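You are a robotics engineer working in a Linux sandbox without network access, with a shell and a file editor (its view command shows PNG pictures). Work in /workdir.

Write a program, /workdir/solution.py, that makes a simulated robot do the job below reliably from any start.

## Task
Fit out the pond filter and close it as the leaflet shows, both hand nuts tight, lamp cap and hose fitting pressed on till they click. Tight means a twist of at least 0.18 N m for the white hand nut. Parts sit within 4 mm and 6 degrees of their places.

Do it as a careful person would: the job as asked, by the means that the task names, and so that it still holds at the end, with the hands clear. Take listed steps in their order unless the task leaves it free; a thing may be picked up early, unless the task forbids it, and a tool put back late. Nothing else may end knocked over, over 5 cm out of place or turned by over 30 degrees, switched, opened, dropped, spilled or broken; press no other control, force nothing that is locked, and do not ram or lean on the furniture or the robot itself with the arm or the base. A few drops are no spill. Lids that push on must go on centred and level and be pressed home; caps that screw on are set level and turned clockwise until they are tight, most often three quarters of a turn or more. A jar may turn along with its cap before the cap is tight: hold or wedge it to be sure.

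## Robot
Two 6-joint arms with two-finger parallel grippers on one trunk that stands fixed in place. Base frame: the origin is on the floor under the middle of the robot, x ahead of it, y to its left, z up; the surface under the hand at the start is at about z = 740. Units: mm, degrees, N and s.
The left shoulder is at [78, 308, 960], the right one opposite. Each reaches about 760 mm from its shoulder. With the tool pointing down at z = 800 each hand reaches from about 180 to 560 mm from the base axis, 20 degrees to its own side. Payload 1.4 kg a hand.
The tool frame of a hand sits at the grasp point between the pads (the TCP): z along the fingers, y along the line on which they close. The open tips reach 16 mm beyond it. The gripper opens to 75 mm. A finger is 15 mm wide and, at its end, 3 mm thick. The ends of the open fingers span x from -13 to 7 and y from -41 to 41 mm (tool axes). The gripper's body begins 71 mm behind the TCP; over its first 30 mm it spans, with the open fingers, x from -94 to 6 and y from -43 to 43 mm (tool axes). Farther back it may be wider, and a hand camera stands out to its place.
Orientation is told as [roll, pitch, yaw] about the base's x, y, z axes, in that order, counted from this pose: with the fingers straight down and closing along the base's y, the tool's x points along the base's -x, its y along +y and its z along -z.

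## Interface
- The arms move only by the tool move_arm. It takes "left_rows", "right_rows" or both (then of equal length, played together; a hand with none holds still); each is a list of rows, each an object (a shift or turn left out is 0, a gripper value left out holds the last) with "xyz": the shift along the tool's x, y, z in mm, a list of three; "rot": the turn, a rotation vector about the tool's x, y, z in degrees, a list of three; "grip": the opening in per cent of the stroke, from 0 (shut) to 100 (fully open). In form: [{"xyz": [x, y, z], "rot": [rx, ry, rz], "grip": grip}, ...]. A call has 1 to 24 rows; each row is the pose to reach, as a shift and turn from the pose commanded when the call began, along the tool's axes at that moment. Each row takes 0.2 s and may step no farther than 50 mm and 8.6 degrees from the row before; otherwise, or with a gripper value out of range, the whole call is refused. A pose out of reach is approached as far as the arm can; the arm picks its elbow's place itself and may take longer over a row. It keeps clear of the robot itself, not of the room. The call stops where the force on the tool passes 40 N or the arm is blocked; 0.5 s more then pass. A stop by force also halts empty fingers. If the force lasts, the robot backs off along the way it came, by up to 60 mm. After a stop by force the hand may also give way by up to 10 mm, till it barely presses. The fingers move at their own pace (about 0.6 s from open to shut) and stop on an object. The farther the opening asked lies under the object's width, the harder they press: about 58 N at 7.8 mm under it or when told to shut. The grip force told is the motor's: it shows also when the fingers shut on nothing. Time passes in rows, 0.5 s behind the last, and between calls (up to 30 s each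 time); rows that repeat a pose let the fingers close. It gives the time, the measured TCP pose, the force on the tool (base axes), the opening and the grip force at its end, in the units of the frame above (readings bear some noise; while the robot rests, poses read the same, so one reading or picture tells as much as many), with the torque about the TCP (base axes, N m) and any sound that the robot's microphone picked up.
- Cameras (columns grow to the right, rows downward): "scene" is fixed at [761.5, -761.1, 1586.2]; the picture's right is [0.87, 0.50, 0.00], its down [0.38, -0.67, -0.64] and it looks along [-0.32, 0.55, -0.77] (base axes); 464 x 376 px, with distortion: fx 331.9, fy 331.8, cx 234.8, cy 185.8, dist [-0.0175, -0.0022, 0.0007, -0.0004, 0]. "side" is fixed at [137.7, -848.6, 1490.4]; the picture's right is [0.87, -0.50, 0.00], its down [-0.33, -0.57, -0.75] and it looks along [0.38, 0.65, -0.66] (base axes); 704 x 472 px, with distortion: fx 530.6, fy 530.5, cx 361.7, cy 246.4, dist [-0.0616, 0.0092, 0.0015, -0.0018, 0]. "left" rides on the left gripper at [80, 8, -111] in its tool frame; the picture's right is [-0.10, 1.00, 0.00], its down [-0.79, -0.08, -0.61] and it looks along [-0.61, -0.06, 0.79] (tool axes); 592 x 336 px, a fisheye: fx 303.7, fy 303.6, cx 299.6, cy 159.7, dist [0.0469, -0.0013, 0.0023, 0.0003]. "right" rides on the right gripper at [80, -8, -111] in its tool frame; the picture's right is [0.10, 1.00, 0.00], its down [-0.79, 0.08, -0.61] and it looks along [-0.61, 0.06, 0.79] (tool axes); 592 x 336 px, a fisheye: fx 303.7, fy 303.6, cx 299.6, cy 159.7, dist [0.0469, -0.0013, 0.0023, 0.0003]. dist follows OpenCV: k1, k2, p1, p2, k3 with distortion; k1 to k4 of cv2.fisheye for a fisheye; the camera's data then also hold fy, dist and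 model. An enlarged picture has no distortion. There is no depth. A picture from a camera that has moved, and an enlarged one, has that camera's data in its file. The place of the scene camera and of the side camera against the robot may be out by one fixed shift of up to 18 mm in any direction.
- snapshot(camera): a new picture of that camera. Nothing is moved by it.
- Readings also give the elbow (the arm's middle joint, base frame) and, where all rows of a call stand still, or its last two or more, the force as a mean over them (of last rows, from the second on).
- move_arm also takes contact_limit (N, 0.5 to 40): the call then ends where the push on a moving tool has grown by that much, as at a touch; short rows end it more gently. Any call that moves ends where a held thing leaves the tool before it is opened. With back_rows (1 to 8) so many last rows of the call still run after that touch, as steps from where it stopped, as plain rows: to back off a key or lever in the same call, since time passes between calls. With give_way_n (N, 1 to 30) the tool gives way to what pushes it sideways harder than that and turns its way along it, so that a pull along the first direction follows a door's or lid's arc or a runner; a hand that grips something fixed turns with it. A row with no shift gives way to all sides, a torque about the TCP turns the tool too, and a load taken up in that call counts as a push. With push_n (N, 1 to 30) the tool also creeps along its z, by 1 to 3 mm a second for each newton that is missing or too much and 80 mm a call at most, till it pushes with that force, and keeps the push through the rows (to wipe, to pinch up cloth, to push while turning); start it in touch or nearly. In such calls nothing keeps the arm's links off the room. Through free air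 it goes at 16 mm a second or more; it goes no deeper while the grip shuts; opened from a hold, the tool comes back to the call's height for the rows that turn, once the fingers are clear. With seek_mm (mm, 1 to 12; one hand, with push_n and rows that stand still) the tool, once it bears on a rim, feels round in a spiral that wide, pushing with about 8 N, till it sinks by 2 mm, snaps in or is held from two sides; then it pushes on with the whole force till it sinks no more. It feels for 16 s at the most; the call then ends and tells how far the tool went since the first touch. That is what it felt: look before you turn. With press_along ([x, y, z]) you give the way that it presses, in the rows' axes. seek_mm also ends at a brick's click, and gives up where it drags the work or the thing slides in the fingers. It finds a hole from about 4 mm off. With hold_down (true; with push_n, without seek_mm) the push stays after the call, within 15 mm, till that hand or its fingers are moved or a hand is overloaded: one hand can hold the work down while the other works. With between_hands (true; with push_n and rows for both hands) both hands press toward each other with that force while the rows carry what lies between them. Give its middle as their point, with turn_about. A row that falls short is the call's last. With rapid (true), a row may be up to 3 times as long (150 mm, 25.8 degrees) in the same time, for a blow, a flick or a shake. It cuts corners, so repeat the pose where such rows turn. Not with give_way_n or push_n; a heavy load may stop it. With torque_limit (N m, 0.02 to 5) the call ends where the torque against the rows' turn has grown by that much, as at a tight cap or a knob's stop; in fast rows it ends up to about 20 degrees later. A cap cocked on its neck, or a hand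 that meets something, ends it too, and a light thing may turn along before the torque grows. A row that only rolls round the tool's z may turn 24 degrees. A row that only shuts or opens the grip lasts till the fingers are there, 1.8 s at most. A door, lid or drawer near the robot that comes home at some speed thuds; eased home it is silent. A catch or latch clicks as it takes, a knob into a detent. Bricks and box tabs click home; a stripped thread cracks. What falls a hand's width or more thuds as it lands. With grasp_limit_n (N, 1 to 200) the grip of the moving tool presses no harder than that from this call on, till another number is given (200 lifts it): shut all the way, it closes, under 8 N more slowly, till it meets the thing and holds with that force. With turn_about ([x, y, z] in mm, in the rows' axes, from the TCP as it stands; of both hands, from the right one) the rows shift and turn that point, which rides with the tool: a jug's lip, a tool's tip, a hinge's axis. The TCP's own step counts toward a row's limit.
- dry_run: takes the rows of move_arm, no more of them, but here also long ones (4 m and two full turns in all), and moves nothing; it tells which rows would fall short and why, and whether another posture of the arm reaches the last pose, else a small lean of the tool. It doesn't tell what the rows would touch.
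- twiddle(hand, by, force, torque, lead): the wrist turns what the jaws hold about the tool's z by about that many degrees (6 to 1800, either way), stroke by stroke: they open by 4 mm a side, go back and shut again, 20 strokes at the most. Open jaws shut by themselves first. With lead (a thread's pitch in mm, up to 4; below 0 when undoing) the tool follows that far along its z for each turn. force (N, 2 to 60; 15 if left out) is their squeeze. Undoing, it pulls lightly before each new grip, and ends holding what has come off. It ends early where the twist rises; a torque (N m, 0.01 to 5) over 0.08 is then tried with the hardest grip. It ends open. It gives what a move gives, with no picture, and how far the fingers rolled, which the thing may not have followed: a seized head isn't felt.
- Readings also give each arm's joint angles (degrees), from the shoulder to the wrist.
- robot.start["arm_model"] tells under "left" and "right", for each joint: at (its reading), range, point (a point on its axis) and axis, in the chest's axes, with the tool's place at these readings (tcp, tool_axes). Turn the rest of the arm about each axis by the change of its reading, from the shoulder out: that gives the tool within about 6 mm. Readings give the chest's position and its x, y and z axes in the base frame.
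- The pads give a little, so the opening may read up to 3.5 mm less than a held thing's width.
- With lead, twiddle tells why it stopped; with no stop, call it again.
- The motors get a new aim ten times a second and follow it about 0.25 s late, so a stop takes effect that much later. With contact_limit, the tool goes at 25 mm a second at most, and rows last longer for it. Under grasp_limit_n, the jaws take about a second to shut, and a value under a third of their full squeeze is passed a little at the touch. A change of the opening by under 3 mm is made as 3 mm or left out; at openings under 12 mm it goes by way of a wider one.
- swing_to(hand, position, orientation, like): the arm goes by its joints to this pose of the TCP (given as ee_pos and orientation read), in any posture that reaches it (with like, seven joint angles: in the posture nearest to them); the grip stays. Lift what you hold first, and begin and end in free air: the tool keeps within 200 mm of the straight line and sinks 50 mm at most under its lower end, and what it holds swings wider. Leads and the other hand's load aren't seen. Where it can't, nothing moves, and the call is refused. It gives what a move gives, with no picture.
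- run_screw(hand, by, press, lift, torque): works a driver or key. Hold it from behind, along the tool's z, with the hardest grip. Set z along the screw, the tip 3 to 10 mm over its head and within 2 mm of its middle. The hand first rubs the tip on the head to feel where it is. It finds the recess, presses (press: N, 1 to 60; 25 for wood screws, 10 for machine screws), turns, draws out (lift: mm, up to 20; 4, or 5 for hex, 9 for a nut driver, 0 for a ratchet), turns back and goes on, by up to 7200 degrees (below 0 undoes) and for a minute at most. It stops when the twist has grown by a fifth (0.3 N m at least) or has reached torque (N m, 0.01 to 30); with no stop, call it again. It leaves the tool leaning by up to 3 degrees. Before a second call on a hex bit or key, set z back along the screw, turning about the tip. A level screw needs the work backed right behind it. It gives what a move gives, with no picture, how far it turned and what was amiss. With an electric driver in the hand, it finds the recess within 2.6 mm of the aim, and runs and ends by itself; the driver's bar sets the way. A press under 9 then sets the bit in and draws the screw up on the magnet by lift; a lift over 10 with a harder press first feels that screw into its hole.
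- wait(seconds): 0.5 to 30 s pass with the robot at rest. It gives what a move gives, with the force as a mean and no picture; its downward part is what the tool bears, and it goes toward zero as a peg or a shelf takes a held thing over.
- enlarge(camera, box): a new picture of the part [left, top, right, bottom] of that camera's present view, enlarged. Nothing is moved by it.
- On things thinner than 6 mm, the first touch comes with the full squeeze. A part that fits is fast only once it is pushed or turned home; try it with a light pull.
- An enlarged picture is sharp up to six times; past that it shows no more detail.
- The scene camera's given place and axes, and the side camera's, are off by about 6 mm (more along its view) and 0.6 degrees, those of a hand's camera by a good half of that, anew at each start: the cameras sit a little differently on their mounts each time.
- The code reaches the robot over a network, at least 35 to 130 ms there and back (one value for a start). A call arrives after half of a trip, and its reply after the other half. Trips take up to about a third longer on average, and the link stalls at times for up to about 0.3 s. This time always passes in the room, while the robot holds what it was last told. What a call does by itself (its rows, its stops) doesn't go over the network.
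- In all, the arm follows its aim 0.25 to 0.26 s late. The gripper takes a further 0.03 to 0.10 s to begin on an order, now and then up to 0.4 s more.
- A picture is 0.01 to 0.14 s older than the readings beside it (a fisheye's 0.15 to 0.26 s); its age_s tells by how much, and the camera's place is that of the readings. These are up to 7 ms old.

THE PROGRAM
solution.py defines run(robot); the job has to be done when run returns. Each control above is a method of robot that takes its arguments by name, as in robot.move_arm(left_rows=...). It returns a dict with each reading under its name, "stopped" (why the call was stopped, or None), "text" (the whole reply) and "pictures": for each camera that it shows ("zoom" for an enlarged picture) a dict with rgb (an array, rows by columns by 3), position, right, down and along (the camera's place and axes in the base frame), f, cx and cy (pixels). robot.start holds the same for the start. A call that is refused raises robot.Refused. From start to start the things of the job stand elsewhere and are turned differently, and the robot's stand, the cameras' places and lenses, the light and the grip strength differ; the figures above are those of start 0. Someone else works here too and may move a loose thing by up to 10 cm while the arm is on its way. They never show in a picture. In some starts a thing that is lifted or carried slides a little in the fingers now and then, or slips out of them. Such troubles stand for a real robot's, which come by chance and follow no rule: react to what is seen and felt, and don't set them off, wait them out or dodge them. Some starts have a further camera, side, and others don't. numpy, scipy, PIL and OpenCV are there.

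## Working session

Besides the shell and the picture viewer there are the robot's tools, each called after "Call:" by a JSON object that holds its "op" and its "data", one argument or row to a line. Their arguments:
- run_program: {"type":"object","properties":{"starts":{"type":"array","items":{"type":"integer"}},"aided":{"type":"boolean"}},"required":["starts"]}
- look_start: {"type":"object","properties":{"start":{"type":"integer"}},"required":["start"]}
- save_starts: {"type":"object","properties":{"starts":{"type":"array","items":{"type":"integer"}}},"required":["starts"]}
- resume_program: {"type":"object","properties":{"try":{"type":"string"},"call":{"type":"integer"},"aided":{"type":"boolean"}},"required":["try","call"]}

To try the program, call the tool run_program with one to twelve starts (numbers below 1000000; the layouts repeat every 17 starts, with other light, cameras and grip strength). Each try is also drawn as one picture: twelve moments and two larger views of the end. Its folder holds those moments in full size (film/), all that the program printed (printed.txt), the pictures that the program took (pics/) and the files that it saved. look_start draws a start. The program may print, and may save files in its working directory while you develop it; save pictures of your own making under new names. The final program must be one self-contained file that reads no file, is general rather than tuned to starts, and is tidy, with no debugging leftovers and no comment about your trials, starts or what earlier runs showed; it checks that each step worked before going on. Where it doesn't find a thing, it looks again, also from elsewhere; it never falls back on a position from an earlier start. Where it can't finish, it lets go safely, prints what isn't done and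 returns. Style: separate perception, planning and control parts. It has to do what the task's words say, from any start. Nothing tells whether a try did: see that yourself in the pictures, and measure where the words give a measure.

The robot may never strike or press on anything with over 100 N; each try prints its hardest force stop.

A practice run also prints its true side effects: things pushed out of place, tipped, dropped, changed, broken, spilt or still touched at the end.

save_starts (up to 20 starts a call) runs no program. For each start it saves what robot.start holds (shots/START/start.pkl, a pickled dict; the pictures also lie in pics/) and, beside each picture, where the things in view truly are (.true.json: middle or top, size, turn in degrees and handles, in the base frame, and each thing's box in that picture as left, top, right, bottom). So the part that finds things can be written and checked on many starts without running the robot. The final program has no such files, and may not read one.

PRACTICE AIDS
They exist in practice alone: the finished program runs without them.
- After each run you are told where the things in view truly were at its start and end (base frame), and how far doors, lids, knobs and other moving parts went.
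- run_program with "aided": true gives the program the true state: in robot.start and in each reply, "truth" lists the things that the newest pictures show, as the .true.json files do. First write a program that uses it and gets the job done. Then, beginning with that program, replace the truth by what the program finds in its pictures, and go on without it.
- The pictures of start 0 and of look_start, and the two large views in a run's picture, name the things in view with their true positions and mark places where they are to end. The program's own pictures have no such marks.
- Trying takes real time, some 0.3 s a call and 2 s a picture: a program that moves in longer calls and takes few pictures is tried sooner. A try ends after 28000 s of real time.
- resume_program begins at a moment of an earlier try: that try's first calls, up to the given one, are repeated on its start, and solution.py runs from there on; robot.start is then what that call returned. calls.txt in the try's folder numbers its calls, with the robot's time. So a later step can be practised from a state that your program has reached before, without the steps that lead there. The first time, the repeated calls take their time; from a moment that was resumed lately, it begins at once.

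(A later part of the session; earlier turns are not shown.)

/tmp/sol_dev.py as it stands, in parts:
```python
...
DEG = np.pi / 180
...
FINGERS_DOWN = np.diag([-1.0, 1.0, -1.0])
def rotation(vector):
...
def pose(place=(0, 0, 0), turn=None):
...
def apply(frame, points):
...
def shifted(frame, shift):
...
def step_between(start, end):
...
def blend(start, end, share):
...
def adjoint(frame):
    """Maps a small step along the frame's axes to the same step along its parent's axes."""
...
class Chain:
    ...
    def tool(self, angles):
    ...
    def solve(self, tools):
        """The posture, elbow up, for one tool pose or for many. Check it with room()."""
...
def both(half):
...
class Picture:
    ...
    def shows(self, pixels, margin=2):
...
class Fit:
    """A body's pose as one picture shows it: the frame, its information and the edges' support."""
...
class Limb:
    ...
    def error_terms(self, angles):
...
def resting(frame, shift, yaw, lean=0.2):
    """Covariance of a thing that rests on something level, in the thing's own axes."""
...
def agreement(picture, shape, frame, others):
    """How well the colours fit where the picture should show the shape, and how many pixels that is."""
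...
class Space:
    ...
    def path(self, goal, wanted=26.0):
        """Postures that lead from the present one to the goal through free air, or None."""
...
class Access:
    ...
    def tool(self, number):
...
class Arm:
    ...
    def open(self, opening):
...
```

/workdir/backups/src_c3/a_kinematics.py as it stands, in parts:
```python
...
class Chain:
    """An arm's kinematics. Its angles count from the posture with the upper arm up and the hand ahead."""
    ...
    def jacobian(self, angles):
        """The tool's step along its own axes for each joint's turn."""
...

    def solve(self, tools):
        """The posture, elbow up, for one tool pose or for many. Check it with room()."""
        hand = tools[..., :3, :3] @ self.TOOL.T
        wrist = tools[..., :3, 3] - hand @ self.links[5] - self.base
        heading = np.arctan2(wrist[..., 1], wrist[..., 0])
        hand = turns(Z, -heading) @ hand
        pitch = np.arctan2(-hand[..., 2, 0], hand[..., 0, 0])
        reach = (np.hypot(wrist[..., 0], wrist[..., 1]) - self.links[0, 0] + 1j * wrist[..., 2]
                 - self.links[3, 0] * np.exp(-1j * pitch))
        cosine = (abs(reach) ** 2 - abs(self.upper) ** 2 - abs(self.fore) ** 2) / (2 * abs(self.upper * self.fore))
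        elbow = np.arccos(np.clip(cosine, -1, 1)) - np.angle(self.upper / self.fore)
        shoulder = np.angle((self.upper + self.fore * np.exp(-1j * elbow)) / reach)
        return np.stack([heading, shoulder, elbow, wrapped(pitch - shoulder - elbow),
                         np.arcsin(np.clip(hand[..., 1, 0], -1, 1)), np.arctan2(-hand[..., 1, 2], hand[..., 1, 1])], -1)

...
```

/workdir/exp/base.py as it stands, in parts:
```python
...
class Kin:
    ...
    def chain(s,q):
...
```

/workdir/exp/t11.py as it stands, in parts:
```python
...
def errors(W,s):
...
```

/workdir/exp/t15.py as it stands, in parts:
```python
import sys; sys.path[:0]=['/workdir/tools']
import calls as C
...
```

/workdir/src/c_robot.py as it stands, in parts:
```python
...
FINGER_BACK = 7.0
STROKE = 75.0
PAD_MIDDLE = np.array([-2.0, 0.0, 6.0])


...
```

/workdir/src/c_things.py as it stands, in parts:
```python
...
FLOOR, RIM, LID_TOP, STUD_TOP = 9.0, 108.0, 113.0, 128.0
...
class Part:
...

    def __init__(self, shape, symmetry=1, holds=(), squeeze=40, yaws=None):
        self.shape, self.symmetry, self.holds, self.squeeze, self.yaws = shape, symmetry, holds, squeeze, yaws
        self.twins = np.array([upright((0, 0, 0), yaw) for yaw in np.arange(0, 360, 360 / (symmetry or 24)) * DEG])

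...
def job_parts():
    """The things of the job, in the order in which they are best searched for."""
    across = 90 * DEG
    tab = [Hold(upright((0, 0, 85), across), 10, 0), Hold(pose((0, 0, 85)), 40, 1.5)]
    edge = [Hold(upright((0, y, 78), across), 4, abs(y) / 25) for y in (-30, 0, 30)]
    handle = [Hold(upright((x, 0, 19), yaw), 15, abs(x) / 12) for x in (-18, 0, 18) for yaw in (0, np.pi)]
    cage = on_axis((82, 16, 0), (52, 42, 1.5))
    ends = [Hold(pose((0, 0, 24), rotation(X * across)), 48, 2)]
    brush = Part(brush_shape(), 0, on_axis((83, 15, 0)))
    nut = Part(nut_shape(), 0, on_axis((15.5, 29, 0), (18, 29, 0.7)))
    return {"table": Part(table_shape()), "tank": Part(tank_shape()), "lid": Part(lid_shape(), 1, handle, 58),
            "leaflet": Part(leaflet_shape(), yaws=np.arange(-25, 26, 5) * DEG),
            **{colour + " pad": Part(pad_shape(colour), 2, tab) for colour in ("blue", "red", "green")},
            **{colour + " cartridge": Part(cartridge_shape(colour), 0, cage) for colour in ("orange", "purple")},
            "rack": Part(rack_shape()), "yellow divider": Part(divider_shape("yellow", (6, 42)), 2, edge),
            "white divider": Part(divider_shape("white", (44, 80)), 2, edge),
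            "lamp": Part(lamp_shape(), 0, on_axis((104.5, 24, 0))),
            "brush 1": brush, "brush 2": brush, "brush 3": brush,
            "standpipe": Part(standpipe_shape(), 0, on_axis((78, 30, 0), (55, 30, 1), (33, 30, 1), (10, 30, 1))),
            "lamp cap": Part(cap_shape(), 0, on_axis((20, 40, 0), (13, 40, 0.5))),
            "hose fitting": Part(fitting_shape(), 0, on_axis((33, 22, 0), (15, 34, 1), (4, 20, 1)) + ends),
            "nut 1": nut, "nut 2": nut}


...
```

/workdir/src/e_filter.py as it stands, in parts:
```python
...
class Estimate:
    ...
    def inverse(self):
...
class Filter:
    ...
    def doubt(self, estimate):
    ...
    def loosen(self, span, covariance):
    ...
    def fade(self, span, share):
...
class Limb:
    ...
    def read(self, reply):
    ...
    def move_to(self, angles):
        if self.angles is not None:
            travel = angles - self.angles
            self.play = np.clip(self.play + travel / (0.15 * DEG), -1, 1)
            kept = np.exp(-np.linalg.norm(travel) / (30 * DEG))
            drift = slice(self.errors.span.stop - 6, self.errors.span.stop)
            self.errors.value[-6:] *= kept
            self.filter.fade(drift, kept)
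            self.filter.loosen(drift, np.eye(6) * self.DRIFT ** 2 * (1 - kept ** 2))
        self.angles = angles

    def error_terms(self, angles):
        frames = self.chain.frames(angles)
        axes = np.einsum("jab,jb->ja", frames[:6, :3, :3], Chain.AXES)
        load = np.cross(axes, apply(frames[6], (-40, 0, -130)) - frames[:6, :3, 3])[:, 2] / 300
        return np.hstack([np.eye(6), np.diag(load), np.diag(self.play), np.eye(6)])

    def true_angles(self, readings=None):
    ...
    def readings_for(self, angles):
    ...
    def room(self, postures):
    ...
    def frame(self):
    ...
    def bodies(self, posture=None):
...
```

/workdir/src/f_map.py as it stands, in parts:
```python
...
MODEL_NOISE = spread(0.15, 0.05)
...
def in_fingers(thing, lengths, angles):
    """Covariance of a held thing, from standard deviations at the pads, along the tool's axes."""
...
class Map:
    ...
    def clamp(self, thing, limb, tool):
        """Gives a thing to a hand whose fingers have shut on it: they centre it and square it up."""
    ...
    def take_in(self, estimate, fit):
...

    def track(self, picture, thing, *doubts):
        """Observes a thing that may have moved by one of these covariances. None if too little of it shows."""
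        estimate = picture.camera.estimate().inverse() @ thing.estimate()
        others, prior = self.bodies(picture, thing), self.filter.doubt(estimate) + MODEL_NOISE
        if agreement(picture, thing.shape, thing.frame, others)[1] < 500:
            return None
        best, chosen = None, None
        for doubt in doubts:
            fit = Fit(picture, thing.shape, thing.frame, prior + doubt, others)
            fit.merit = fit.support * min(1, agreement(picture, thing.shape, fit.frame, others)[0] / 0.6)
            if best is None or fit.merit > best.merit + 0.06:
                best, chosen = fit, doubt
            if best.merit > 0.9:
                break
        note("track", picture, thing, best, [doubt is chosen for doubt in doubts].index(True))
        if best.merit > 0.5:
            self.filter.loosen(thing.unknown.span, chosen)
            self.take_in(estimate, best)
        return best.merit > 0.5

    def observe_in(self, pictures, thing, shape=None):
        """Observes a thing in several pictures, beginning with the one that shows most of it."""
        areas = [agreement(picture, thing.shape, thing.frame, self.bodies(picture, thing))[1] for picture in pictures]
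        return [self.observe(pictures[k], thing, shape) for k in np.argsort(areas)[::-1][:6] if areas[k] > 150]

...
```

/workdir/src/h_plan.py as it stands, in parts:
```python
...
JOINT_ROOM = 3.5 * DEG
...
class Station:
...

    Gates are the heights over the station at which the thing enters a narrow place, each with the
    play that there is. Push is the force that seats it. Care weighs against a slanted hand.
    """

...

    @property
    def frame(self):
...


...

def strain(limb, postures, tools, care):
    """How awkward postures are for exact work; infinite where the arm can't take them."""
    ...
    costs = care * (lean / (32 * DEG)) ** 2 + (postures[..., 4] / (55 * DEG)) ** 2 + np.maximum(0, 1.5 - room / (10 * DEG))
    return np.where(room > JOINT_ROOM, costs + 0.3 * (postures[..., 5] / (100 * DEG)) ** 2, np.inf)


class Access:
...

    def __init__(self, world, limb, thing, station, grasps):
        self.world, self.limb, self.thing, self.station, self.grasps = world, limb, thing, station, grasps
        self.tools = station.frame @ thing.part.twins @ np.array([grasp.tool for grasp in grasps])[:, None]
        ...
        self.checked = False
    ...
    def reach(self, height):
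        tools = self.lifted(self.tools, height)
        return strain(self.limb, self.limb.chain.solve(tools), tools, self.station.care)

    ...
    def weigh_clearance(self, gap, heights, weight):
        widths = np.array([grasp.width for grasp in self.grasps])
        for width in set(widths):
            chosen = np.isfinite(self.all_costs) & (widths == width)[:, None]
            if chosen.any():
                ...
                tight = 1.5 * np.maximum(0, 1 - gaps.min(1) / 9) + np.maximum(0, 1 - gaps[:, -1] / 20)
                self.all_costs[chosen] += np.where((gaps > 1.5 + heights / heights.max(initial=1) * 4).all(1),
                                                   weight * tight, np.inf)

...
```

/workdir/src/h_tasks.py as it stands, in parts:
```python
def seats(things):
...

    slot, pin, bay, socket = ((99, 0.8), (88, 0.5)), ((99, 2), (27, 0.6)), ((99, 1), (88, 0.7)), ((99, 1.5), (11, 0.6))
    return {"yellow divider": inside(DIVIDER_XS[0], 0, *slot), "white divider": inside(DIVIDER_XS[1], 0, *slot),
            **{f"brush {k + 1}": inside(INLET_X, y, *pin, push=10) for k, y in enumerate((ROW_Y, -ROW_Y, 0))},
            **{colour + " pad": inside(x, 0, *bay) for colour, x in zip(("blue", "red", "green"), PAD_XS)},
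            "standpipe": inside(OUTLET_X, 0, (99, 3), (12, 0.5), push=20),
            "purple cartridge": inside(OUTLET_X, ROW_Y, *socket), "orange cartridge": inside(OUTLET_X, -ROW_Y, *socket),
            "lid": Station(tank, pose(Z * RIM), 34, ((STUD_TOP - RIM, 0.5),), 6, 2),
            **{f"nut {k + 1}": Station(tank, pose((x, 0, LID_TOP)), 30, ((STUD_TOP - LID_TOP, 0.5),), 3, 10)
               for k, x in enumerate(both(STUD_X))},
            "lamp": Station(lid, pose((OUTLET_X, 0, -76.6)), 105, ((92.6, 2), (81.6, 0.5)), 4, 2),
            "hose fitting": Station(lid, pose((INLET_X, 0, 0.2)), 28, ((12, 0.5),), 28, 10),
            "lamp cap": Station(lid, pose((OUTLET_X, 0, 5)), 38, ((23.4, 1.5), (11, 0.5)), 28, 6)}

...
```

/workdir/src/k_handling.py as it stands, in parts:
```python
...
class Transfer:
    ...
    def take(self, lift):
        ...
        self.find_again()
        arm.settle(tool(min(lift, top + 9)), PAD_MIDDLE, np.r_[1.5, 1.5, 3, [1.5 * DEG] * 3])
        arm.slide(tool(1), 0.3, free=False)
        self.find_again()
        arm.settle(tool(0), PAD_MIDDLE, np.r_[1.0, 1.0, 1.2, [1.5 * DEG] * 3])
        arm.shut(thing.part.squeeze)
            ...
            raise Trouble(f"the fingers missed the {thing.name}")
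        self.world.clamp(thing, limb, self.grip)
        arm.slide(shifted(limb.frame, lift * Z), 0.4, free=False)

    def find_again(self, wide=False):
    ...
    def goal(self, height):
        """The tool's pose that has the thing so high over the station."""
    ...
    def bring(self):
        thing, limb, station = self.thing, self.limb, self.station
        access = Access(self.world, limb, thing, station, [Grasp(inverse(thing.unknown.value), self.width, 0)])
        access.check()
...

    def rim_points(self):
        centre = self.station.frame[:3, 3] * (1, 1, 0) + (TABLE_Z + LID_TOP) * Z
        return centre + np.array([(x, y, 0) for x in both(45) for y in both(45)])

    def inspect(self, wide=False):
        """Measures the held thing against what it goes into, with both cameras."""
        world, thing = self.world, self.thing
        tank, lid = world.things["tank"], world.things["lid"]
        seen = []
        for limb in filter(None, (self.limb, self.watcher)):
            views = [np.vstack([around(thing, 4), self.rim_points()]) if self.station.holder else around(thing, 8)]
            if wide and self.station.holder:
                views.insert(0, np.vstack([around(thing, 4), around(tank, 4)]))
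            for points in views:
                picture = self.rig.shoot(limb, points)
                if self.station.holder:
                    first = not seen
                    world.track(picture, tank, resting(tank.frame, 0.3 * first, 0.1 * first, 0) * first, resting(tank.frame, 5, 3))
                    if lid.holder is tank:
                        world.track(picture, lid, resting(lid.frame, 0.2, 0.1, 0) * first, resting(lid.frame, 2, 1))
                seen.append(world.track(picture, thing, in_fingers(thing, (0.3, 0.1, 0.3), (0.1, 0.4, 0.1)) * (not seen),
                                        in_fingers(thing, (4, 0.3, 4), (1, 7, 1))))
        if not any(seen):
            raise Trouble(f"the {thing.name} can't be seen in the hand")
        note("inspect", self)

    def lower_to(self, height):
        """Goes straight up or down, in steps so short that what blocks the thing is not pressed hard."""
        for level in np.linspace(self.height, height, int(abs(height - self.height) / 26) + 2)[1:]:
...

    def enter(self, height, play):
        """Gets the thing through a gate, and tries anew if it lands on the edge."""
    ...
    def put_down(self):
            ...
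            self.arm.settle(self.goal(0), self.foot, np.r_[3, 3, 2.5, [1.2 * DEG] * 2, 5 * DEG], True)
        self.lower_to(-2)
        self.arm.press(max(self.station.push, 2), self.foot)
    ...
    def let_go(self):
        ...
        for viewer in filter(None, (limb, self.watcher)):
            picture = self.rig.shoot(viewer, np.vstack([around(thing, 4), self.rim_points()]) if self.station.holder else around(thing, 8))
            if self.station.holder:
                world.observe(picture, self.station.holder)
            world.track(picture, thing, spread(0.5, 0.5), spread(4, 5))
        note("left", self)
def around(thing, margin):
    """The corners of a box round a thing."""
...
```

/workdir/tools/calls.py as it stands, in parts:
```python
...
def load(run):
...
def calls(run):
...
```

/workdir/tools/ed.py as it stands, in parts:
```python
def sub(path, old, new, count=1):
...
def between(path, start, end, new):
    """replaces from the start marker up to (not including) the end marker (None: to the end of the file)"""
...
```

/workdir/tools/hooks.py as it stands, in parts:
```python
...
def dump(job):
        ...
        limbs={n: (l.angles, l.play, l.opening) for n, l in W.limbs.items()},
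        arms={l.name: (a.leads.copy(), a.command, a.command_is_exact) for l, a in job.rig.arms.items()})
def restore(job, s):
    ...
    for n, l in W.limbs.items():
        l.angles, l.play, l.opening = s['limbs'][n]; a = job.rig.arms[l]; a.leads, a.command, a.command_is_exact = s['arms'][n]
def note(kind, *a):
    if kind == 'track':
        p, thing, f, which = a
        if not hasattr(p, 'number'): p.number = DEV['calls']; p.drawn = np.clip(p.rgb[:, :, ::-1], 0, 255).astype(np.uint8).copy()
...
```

View /workdir/view/m.png

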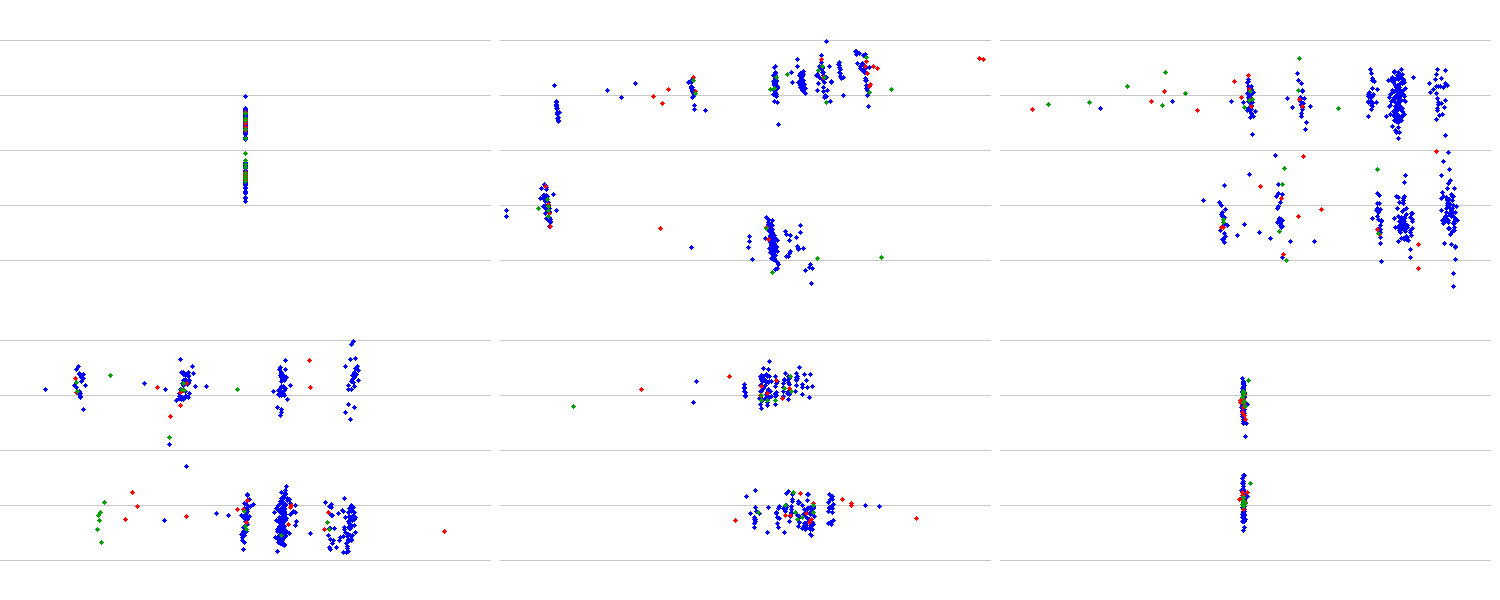

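```bash
cd /workdir && python - <<'E'
import sys; sys.path[:0]=['tools','exp']
import calls as C
from calls import *
import os
def load2(run): return pickle.load(open(run+'/log.pkl','rb')) if os.path.exists(run+'/log.pkl') else load(run)
C.load=load2
R=[]
for run in sorted(glob.glob('runs/00[89]*')+glob.glob('runs/01*')):
    for i,n,q0,cs,q1,r,l in C.calls(run):
        if len(cs)<5 or abs(cs[-2]-cs[-4]).max()>1e-3: continue
        if r[n+'_grasp_force']>5 and l.chain.tool(q1*DEG)[2,3]<935: continue
        lev=np.diag(l.error_terms(q1*DEG)[:,6:12])
        for j in range(6):
            way=np.sign(cs[-2,j]-cs[-1,j])
            if abs(cs[-2,j]-cs[-1,j])>.02 and (q1-q0)[j]*way>.5: R.append((j,way,lev[j],cs[-2,j]-q1[j]))
R=np.array(R)
for j in range(6):
    S=R[R[:,0]==j]; A=np.c_[S[:,1]<0,S[:,1]>0,S[:,1]*abs(S[:,2])]; th=np.linalg.solve(A.T@A+np.diag([0,0,.02]),A.T@S[:,3]); print(j,th.round(2),np.std(S[:,3]-A@th).round(2),S[:,2].min().round(2),S[:,2].max().round(2))
E
```

```text
0 [-0.5   0.49  0.  ] 0.13 -0.0 -0.0
1 [-0.25 -0.19  1.2 ] 0.21 -1.6 -0.64
2 [-1.23  0.94 -0.01] 0.32 -1.02 -0.76
3 [-1.15  1.07  1.12] 0.26 -0.23 0.01
4 [-1.16  1.14 -1.29] 0.18 -0.05 0.08
5 [-0.92  0.89 -0.02] 0.18 -0.0 0.0
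```

```bash
cd /workdir && python - <<'E'
import sys; sys.path.insert(0,'tools')
from ed import *
sub('a_kinematics.py','''    def solve(self, tools):''','''    def levers(self, angles, point):
        """How fast a point of the tool rises with each joint's turn."""
        frames = self.frames(angles)
        axes = np.einsum("jab,jb->ja", frames[:6, :3, :3], self.AXES)
        return np.cross(axes, apply(frames[6], point) - frames[:6, :3, 3])[:, 2]

    def solve(self, tools):''')
sub('e_filter.py','''        frames = self.chain.frames(angles)
        axes = np.einsum("jab,jb->ja", frames[:6, :3, :3], Chain.AXES)
        load = np.cross(axes, apply(frames[6], (-40, 0, -130)) - frames[:6, :3, 3])[:, 2] / 300
''','''        load = self.chain.levers(angles, HAND_WEIGHT_AT) / 300
''')
sub('c_robot.py','STROKE = 75.0\n','STROKE = 75.0\nHAND_WEIGHT_AT = (-40, 0, -130)\n')
sub('e_filter.py','''            kept = np.exp(-np.linalg.norm(travel) / (30 * DEG))
''','''            kept = np.exp(-np.linalg.norm(travel) ** 0.5 / (30 * DEG) ** 0.5)
''')
E
cat > src/i_arm.py <<'E'


# ======================================================================================
# Control: one arm
# ======================================================================================

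HOVER = 6.0
STIFFNESS = np.array([80, 80, 80, 10, 10, 10]) * 1000.0


class Trouble(Exception):
    """A step has not worked."""


class Drag:
    """Learns how far each joint trails its command: backward, forward, with gravity's load, and with a payload."""

    def __init__(self, chain):
        self.chain = chain
        self.values = np.r_[np.r_[-0.5, -0.25, -0.8, -1.15, -1.15, -0.9, 0.5, -0.2, 0.5, 1.1, 1.15, 0.9] * DEG,
                            np.r_[0, 1.2, 0.5, 1.1, 1.1, 0] * DEG, 0]
        self.covariance = np.diag(np.r_[[0.2 * DEG] * 12, [0.15 * DEG] * 3, [0.5 * DEG] * 3, 0] ** 2)

    def terms(self, angles, ways):
        load = abs(self.chain.levers(angles, HAND_WEIGHT_AT)) / 300
        return np.c_[np.diag(1 - ways) / 2, np.diag(1 + ways) / 2, np.diag(ways * load),
                     self.chain.levers(angles, PAD_MIDDLE) / STIFFNESS]

    def lead(self, angles, ways=np.zeros(6)):
        return self.terms(angles, ways) @ self.values

    def bear(self, weight):
        self.values[-1], self.covariance[-1], self.covariance[:, -1] = weight, 0, 0
        self.covariance[-1, -1] = (0.4 * weight) ** 2

    def learn(self, angles, ways, misses):
        self.covariance[:12, :12] += np.diag(np.r_[ways < 0, ways > 0] * (0.06 * DEG) ** 2)
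        terms = self.terms(angles, ways)[ways != 0]
        gain = np.linalg.solve(terms @ self.covariance @ terms.T + np.eye(len(terms)) * (0.2 * DEG) ** 2,
                               terms @ self.covariance).T
        self.values += gain @ np.clip(misses[ways != 0], -0.7 * DEG, 0.7 * DEG)
        self.covariance -= gain @ terms @ self.covariance


class Arm:
    """Drives an arm joint by joint, with commands that lead by as much as friction holds back."""

    DEAD_BAND = 0.035 * DEG
    SCATTER = np.array([1.3, 1.1, 1.9, 0.9, 0.5, 0.2])

    def __init__(self, robot, limb):
        self.robot, self.limb, self.chain, self.name = robot, limb, limb.chain, limb.name
        self.drag = Drag(limb.chain)
        self.command, self.command_is_exact = limb.angles, False
        self.reply = None

    def wake(self):
        """Makes the commanded pose a known one. The hand must be in free air."""
        self.command, self.command_is_exact = self.limb.angles, True
        tool = self.chain.tool(self.command)
        angles = Rotation.from_matrix(tool[:3, :3] @ FINGERS_DOWN).as_euler("xyz", degrees=True)
        self.take(self.robot.swing_to(hand=self.name, position=tool[:3, 3].tolist(), orientation=angles.tolist()))

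    def take(self, reply):
        self.reply = reply
        self.limb.read(reply)
        if reply["stopped"]:
            self.command, self.command_is_exact = self.limb.angles - self.yielding(self.load()), False
            raise Trouble(reply["stopped"])

    def load(self):
        """Force and torque on the tool, about the TCP and along the base's axes, in N and N mm."""
        force = self.reply.get(self.name + "_mean force", self.reply[self.name + "_wrist_force"])
        return np.r_[force, np.multiply(self.reply[self.name + "_wrist_torque"], 1000)]

    def slopes(self, point=np.zeros(3)):
        """How each joint's turn moves a point of the tool, along the base's axes."""
        turn = np.kron(np.eye(2), self.limb.frame[:3, :3])
        return turn @ adjoint(pose(-point)) @ self.chain.jacobian(self.limb.true_angles())

    def yielding(self, load, point=np.zeros(3)):
        """How far the joints give way to a load on a point of the tool."""
        return self.slopes(point).T @ load / STIFFNESS

    def row_count(self, start, end, length, angle):
        step = step_between(self.chain.tool(start), self.chain.tool(end))
        return max(np.linalg.norm(step[:3]) / length, np.linalg.norm(step[3:]) / angle, abs(end - start).max() / angle)

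    def send(self, commands, grip=None, **options):
        """Plays the postures as rows."""
        postures = []
        for start, end in zip([self.command] + commands, commands):
            postures += list(np.linspace(start, end, int(self.row_count(start, end, 45, 8 * DEG)) + 2)[1:])
        for first in range(0, len(postures), 24):
            origin, rows = self.chain.tool(self.command), []
            for self.command in postures[first:first + 24]:
                step = step_between(origin, self.chain.tool(self.command))
                rows.append({"xyz": step[:3].tolist(), "rot": (step[3:] / DEG).tolist()})
                if grip is not None:
                    rows[-1]["grip"] = float(np.clip(grip / STROKE * 100, 0, 100))
            self.take(self.robot.move_arm(**{self.name + "_rows": rows}, **options))

    def follow(self, path, speed=1.0, grip=None, free=True):
        """Moves through true postures and comes to rest. Free moves teach it the joints' friction."""
        offset = self.limb.angles - self.limb.readings_for(self.limb.true_angles())
        points = np.array([self.limb.angles] + [self.limb.readings_for(angles) + offset for angles in path])
        marks = np.cumsum([0] + [self.row_count(a, b, 36 * speed, 6.5 * DEG * speed) + 1e-6
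                                 for a, b in zip(points, points[1:])])
        shares = np.linspace(0, 1, int(1.25 * marks[-1]) + 2)[1:]
        shares = shares - 0.25 * np.sin(2 * np.pi * shares) / (2 * np.pi) + 0.3 * shares ** 3 * (1 - shares)
        rows = np.column_stack([np.interp(shares * marks[-1], marks, column) for column in points.T])
        ways, turned_at, commands = np.zeros(6), points[0].copy(), []
        for row in rows:
            moving = abs(row - turned_at) > self.DEAD_BAND
            ways[moving], turned_at[moving] = np.sign(row - turned_at)[moving], row[moving]
            commands.append(row + self.drag.lead(row, ways))
        if len(rows) > 3:
            self.limb.move_to(rows[-4])
        self.send(commands + [commands[-1]] * 3 + [rows[-1] + self.drag.lead(rows[-1])], grip)
        if free:
            self.drag.learn(rows[-1], ways, rows[-1] - self.limb.angles)

    def slide(self, tool, speed=0.5, free=True):
        """Moves straight to a true tool pose."""
        start = self.limb.frame
        step = step_between(start, tool)
        count = int(max(np.linalg.norm(step[:3]) / 12, np.linalg.norm(step[3:]) / (4 * DEG))) + 1
        path = self.chain.solve(np.array([blend(start, tool, (k + 1) / count) for k in range(count)]))
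        if (self.limb.room(path) < 0).any():
            raise Trouble("the arm does not reach that far")
        self.follow(path, speed, free=free)

    def settle(self, goal, point, tolerances, axes=np.eye(3), hover=0.0, tries=8):
        """Turns the fewest and steadiest joints until a point of the tool is near enough to where the goal has it.

        With hover, it aims at that height on the arc along which the shoulder alone brings the point to the goal.
        """
        subsets = sorted(map(np.array, itertools.product((False, True), repeat=6)), key=self.SCATTER.__matmul__)[1:]
        for _ in range(tries):
            slopes, here = self.slopes(point), self.limb.frame @ pose(point)
            miss = np.kron(np.eye(2), here[:3, :3]) @ step_between(here, goal @ pose(point))
            shear = np.eye(6)
            if hover:
                arc = slopes[:, 1] / slopes[2, 1]
                shear[:2, 2], miss = -arc[:2], miss + hover * arc
            weights = np.kron(np.eye(2), axes.T) @ shear / np.asarray(tolerances)[:, None]
            note("settle", (weights @ miss).round(1))
            if abs(weights @ miss).max() < 1:
                return True
            for joints in subsets:
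                rows = weights @ slopes * joints
                change = np.linalg.solve(rows.T @ rows + np.eye(6) * 40, rows.T @ weights @ miss)
                if abs(weights @ (miss - slopes @ change)).max() < 0.75:
                    break
            posture = self.limb.true_angles() + change
            if self.limb.room(posture) < 0:
                break
            self.follow([posture], 0.4)
        return False

    def drop(self, depth, point):
        """Lowers a point of the tool by the shoulder alone, which leaves the other joints where friction holds them."""
        self.follow([self.limb.true_angles() - np.eye(6)[1] * depth / self.slopes(point)[2, 1]], 0.15, free=False)

    def press(self, force, point):
        """Presses straight down with a point of the tool, and eases off again."""
        for share in np.linspace(0, 1, int(force / 9) + 2)[1:]:
            give = self.yielding(np.r_[-Z * force * share, 0, 0, 0], point)
            command = self.limb.angles + give + self.drag.lead(self.limb.angles, np.clip(give / DEG, -1, 1))
            self.send(list(np.linspace(self.command, command, 4)[1:]) + [command] * 2)
            note("press", force * share, self.load().round(1), self.limb.frame[:3, 3])
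        self.relax()
        self.limb.shake()

    def relax(self):
        self.send(list(np.linspace(self.command, self.limb.angles + self.drag.lead(self.limb.angles), 3)[1:]))

    def open(self, opening):
        self.drag.bear(0)
        self.send([self.limb.angles + self.drag.lead(self.limb.angles)], opening)

    def shut(self, squeeze):
        self.send([self.command], 0, grasp_limit_n=squeeze)
E
python - <<'E'
import sys; sys.path.insert(0,'/workdir/tools')
from ed import *
between('e_filter.py','            kept = np.exp(-np.linalg.norm(travel)','    def error_terms','''            self.shake(np.exp(-(np.linalg.norm(travel) / (40 * DEG)) ** 0.6))
        self.angles = angles

    def shake(self, kept=0.3):
        """Forgets some of the drift, as after a move or a push."""
        drift = slice(self.errors.span.stop - 6, self.errors.span.stop)
        self.errors.value[-6:] *= kept
        self.filter.fade(drift, kept)
        self.filter.loosen(drift, np.eye(6) * self.DRIFT ** 2 * (1 - kept ** 2))

''')
between('f_map.py','    def track(self','    def observe_in','''    def track(self, picture, thing, usual, unusual, alert=0.85):
        """Observes a thing that has moved by the usual covariance or, if that fits badly, by the unusual one.

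        Tells whether it was found; None if too little of it shows.
        """
        estimate = picture.camera.estimate().inverse() @ thing.estimate()
        others, prior = self.bodies(picture, thing), self.filter.doubt(estimate) + MODEL_NOISE
        if agreement(picture, thing.shape, thing.frame, others)[1] < 500:
            return None

        def attempt(moved):
            fit = Fit(picture, thing.shape, thing.frame, prior + moved, others)
            return fit.support * min(1, agreement(picture, thing.shape, fit.frame, others)[0] / 0.6), fit, moved

        best = attempt(usual)
        if best[1].count == 0:
            return None
        if best[0] < alert:
            other = attempt(unusual)
            best = other if other[0] > max(best[0] + 0.08, 0.65) else best
        merit, fit, moved = best
        note("track", picture, thing, fit, merit, moved is unusual)
        if merit > 0.55:
            self.filter.loosen(thing.unknown.span, moved)
            self.take_in(estimate, fit)
        return merit > 0.55

''')
sub('/workdir/tools/hooks.py',"p, thing, f, which = a","p, thing, f, f.merit, which = a")
sub('/workdir/tools/hooks.py',"a.leads.copy()","(a.drag.values.copy(), a.drag.covariance.copy())")
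sub('/workdir/tools/hooks.py',"a.leads, a.command,","(a.drag.values, a.drag.covariance), a.command,")
# lenient access
sub('h_plan.py','def strain(limb, postures, tools, care):','def strain(limb, postures, tools, care, least_room):')
sub('h_plan.py','np.where(room > JOINT_ROOM, costs + 0.3','np.where(room > least_room, costs + 0.3')
sub('h_plan.py','tools, self.station.care)','tools, self.station.care, JOINT_ROOM * self.reserve)')
sub('h_plan.py','''    def __init__(self, world, limb, thing, station, grasps):
''','''    def __init__(self, world, limb, thing, station, grasps, reserve=1.0):
        self.reserve = reserve
''')
sub('h_plan.py','''np.where((gaps > 1.5 + heights / heights.max(initial=1) * 4).all(1),
                                                   weight * tight, np.inf)''','''np.where((gaps > needed).all(1), weight * tight, np.inf)''')
sub('h_plan.py','''        widths = np.array([grasp.width for grasp in self.grasps])
''','''        widths = np.array([grasp.width for grasp in self.grasps])
        needed = self.reserve * (3.5 + 4 * heights / heights.max(initial=1)) - 2
''')
between('h_tasks.py','    slot, pin','    return {"yellow','''    slot, bay = ((99, 2, 0.7), (88, 0.5, 3)), ((99, 2, 1), (88, 0.7, 3))
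    pin, socket = ((99, 2.5, 2.5), (27, 0.6, 0.6)), ((99, 3, 2), (11, 0.6, 0.6))
''')
sub('h_tasks.py','(99, 3), (12, 0.5)','(99, 3, 3), (12, 0.5, 0.5)')
sub('h_tasks.py','(STUD_TOP - RIM, 0.5)','(STUD_TOP - RIM, 0.5, 0.5)')
sub('h_tasks.py','(STUD_TOP - LID_TOP, 0.5)','(STUD_TOP - LID_TOP, 0.5, 0.5)')
sub('h_tasks.py','((92.6, 2), (81.6, 0.5))','((81.6, 0.5, 0.5),)')
sub('h_tasks.py','((12, 0.5),)','((12, 0.5, 0.5),)')
sub('h_tasks.py','((23.4, 1.5), (11, 0.5))','((23.4, 1.5, 1.5), (11, 0.5, 0.5))')
sub('h_plan.py','''each with the
    play that there is.''','''each with the
    play that there is along x and y.''')
sub('k_handling.py','self.width, 0)])','self.width, 0)], 0.2)')
sub('k_handling.py','''        self.world.clamp(thing, limb, self.grip)
''','''        self.world.clamp(thing, limb, self.grip)
        arm.drag.bear(thing.part.weight)
''')
sub('c_things.py','holds=(), squeeze=40, yaws=None):','holds=(), squeeze=40, weight=0.4, yaws=None):\n        self.weight = weight')
sub('c_things.py','1, handle, 58)','1, handle, 58, 2.2)')
sub('k_handling.py','''arm.settle(tool(min(lift, top + 9)), PAD_MIDDLE, np.r_[1.5, 1.5, 3, [1.5 * DEG] * 3])
        arm.slide(tool(1), 0.3, free=False)''','''arm.settle(tool(min(lift, top + 9)), PAD_MIDDLE, np.r_[2, 2, 4, [2 * DEG] * 3])
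        arm.slide(tool(1), 0.3)''')
sub('k_handling.py','np.r_[1.0, 1.0, 1.2, [1.5 * DEG] * 3]','np.r_[1.3, 1.3, 1.5, [2 * DEG] * 3]')
between('k_handling.py','    def rim_points','    def lower_to','''    def rim_points(self):
        tank = self.world.things["tank"].frame
        middle = np.clip(apply(inverse(tank), self.station.frame[:3, 3])[0], -110, 110)
        return apply(tank, [(middle + x, y, LID_TOP) for x in both(50) for y in both(65)])

    def shoot(self, limb):
        points = around(self.thing, 8)
        return self.rig.shoot(limb, np.vstack([points, self.rim_points()]) if self.station.holder else points)

    def measure_holder(self, picture, stirred):
        tank, lid = self.world.things["tank"], self.world.things["lid"]
        for thing in (tank, lid) if lid.holder is tank else (tank,):
            self.world.track(picture, thing, resting(thing.frame, 0.25, 0.08, 0) * stirred, resting(thing.frame, 5, 3), 0.55)

    def inspect(self):
        """Measures the held thing against what it goes into, with both cameras."""
        thing, seen = self.thing, []
        for limb in filter(None, (self.limb, self.watcher)):
            picture = self.shoot(limb)
            if self.station.holder:
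                self.measure_holder(picture, not seen)
            seen.append(self.world.track(picture, thing, in_fingers(thing, (0.3, 0.1, 0.3), (0.1, 0.4, 0.1)) * (not seen),
                                         in_fingers(thing, (4, 0.3, 4), (1, 7, 1))))
        if not any(seen):
            raise Trouble(f"the {thing.name} can't be seen in the hand")
        note("inspect", self)

''')
between('k_handling.py','    def enter','        self.lower_to(-2)','''    def enter(self, height, *play):
        """Gets the thing through a gate, and tries anew if it lands on the edge."""
        turn = min(play) / self.thing.shape.high[:2].max() if self.thing.part.symmetry else 1.0
        tolerances = np.r_[play, 3, 1.5 * DEG, 1.5 * DEG, turn]
        for attempt in range(8):
            if self.height < height - 3.5:
                return
            if abs(self.height - height - HOVER) > 4:
                if not self.lower_to(height + HOVER + 1):
                    raise Trouble(f"the {self.thing.name} is caught on the way down")
            if min(play) < 1.4 or attempt:
                self.aim(height, tolerances * (3, 3, 1, 1, 1, 3))
                self.inspect()
            self.aim(height, tolerances, 0.5 * max(0, attempt - 1) * rotation(Z * 2.4 * attempt)[0])
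            self.arm.drop(self.height - height + 7, self.foot)
            note("dropped", height, self.height)
            if self.height > height - 3.5 and height < 30 and self.station.push > 8:
                self.arm.press(0.6 * self.station.push, self.foot)
                note("pushed", height, self.height)
            if self.height > height - 3.5:
                self.arm.drop(self.height - height - HOVER, self.foot)
        raise Trouble(f"the {self.thing.name} does not go in")

    def aim(self, height, tolerances, aside=0.0):
        self.arm.settle(shifted(self.goal(height), aside), self.foot, tolerances, self.station.frame[:3, :3], HOVER)

    def put_down(self):
        self.inspect()
        for gate in self.station.gates:
            self.enter(*gate)
        if not self.station.gates:
            self.lower_to(HOVER + 1)
            self.aim(0, np.r_[3, 3, 3, [1.5 * DEG] * 2, 4 * DEG])
''')
between('k_handling.py','            picture = self.rig.shoot(viewer','            world.track(picture, thing, spread','''            picture = self.shoot(viewer)
            if self.station.holder:
                self.measure_holder(picture, viewer is limb)
''')
E
cd /workdir; echo '{"until":"lid"}' > dev.json; tools/build.sh tools/hooks.py; python -c "import solution"
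```

```text
(no output)
```

Call:
{"op": "run_program", "data": {
  "starts": [0,5]
}}

```text
start 0: the program ran to its end; ended at 285 s after 174 calls; force stops 0; side effects: pf brush1 is still touched; picture: runs/013_start0/film.png
truly, at the start (base frame, mm): filter tank middle [516.0, -55.0, 804.0], turned -108.0 degrees; yellow divider middle [269.0, 13.0, 792.0], turned 17.0 degrees; white divider middle [311.0, 26.0, 792.0], turned 17.0 degrees; grey standpipe middle [496.0, 177.0, 784.0], turned 92.0 degrees; orange cartridge middle [392.0, 269.0, 786.0], turned -172.0 degrees; purple cartridge middle [364.0, 446.0, 786.0], turned -68.0 degrees; blue filter pad middle [673.0, 272.0, 787.0], turned 38.0 degrees; red filter pad middle [321.0, 204.0, 787.0], turned 13.0 degrees; green filter pad middle [522.0, 237.0, 787.0], turned -98.0 degrees; black filter brush middle [359.0, 355.0, 786.0], turned -10.0 degrees; black filter brush middle [546.0, 425.0, 786.0], turned 0.0 degrees; black filter brush middle [486.0, 302.0, 786.0], turned 152.0 degrees; green filter lid middle [432.0, -351.0, 755.0], turned 2.0 degrees; ultraviolet lamp middle [321.0, -86.0, 801.0], turned -73.0 degrees; white hand nut middle [411.0, -510.0, 749.0], turned 23.0 degrees; white hand nut middle [479.0, -477.0, 749.0], turned 146.0 degrees
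truly, at the end (base frame, mm): filter tank middle [516.0, -55.0, 804.0], turned -108.0 degrees; yellow divider middle [535.0, 6.0, 792.0], turned 72.0 degrees; white divider middle [504.0, -94.0, 792.0], turned -108.0 degrees; grey standpipe middle [496.0, 177.0, 784.0], turned 92.0 degrees; orange cartridge middle [392.0, 269.0, 786.0], turned -172.0 degrees; purple cartridge middle [364.0, 446.0, 786.0], turned -68.0 degrees; blue filter pad middle [673.0, 272.0, 787.0], turned 38.0 degrees; red filter pad middle [321.0, 204.0, 787.0], turned 13.0 degrees; green filter pad middle [522.0, 237.0, 787.0], turned -98.0 degrees; black filter brush middle [359.0, 355.0, 786.0], turned -10.0 degrees; black filter brush middle [502.0, 47.0, 795.0], turned -35.0 degrees; black filter brush middle [588.0, 22.0, 794.0], turned 148.0 degrees; green filter lid middle [432.0, -351.0, 755.0], turned 2.0 degrees; ultraviolet lamp middle [321.0, -86.0, 801.0], turned -73.0 degrees; white hand nut middle [411.0, -510.0, 749.0], turned 23.0 degrees; white hand nut middle [479.0, -477.0, 749.0], turned 146.0 degrees
 line 2126, in run
    self.fit(name)
    ~~~~~~~~^^^^^^
  File "solution.py", line 2115, in fit
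    transfer.put_down()
    ~~~~~~~~~~~~~~~~~^^
  File "solution.py", line 2062, in put_down
    raise Trouble(f"the {self.thing.name} does not go home")
<run_path>.Trouble: the brush 2 does not go home

done 3 calls 174 cpu 28

start 5: the program ran to its end; ended at 253 s after 147 calls; force stops 0; side effects: pf brush2 is still touched; picture: runs/013_start5/film.png
truly, at the start (base frame, mm): filter tank middle [420.0, 50.0, 804.0], turned -90.0 degrees; yellow divider middle [233.0, 17.0, 792.0], turned -9.0 degrees; white divider middle [277.0, 10.0, 792.0], turned -9.0 degrees; grey standpipe middle [343.0, 283.0, 784.0], turned -109.0 degrees; orange cartridge middle [526.0, 537.0, 786.0], turned -107.0 degrees; purple cartridge middle [235.0, 265.0, 786.0], turned -137.0 degrees; blue filter pad middle [499.0, 343.0, 787.0], turned -59.0 degrees; red filter pad middle [561.0, 123.0, 787.0], turned -168.0 degrees; green filter pad middle [405.0, 513.0, 787.0], turned -88.0 degrees; black filter brush middle [609.0, 432.0, 786.0], turned -51.0 degrees; black filter brush middle [236.0, 390.0, 786.0], turned 140.0 degrees; black filter brush middle [390.0, 384.0, 786.0], turned -164.0 degrees; green filter lid middle [410.0, -222.0, 755.0], turned 0.0 degrees; ultraviolet lamp middle [237.0, -95.0, 801.0], turned -99.0 degrees; white hand nut middle [392.0, -347.0, 749.0], turned -115.0 degrees; white hand nut middle [637.0, -291.0, 749.0], turned -148.0 degrees
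truly, at the end (base frame, mm): filter tank middle [420.0, 50.0, 804.0], turned -90.0 degrees; yellow divider middle [420.0, 113.0, 792.0], turned 90.0 degrees; white divider middle [419.0, 8.0, 792.0], turned -90.0 degrees; grey standpipe middle [343.0, 283.0, 784.0], turned -109.0 degrees; orange cartridge middle [526.0, 537.0, 786.0], turned -107.0 degrees; purple cartridge middle [235.0, 265.0, 786.0], turned -137.0 degrees; blue filter pad middle [499.0, 343.0, 787.0], turned -59.0 degrees; red filter pad middle [561.0, 123.0, 787.0], turned -168.0 degrees; green filter pad middle [405.0, 513.0, 787.0], turned -88.0 degrees; black filter brush middle [609.0, 432.0, 786.0], turned -51.0 degrees; black filter brush middle [236.0, 390.0, 786.0], turned 140.0 degrees; black filter brush middle [465.0, 145.0, 794.0], turned 89.0 degrees; green filter lid middle [410.0, -222.0, 755.0], turned 0.0 degrees; ultraviolet lamp middle [237.0, -95.0, 801.0], turned -99.0 degrees; white hand nut middle [392.0, -347.0, 749.0], turned -115.0 degrees; white hand nut middle [637.0, -291.0, 749.0], turned -148.0 degrees
t
    transfer.put_down()
    ~~~~~~~~~~~~~~~~~^^
  File "solution.py", line 2060, in put_down
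    self.inspect()
    ~~~~~~~~~~~~^^
  File "solution.py", line 2013, in inspect
    raise Trouble(f"the {thing.name} can't be seen in the hand")
<run_path>.Trouble: the brush 1 can't be seen in the hand

done 2 calls 147 cpu 24
```

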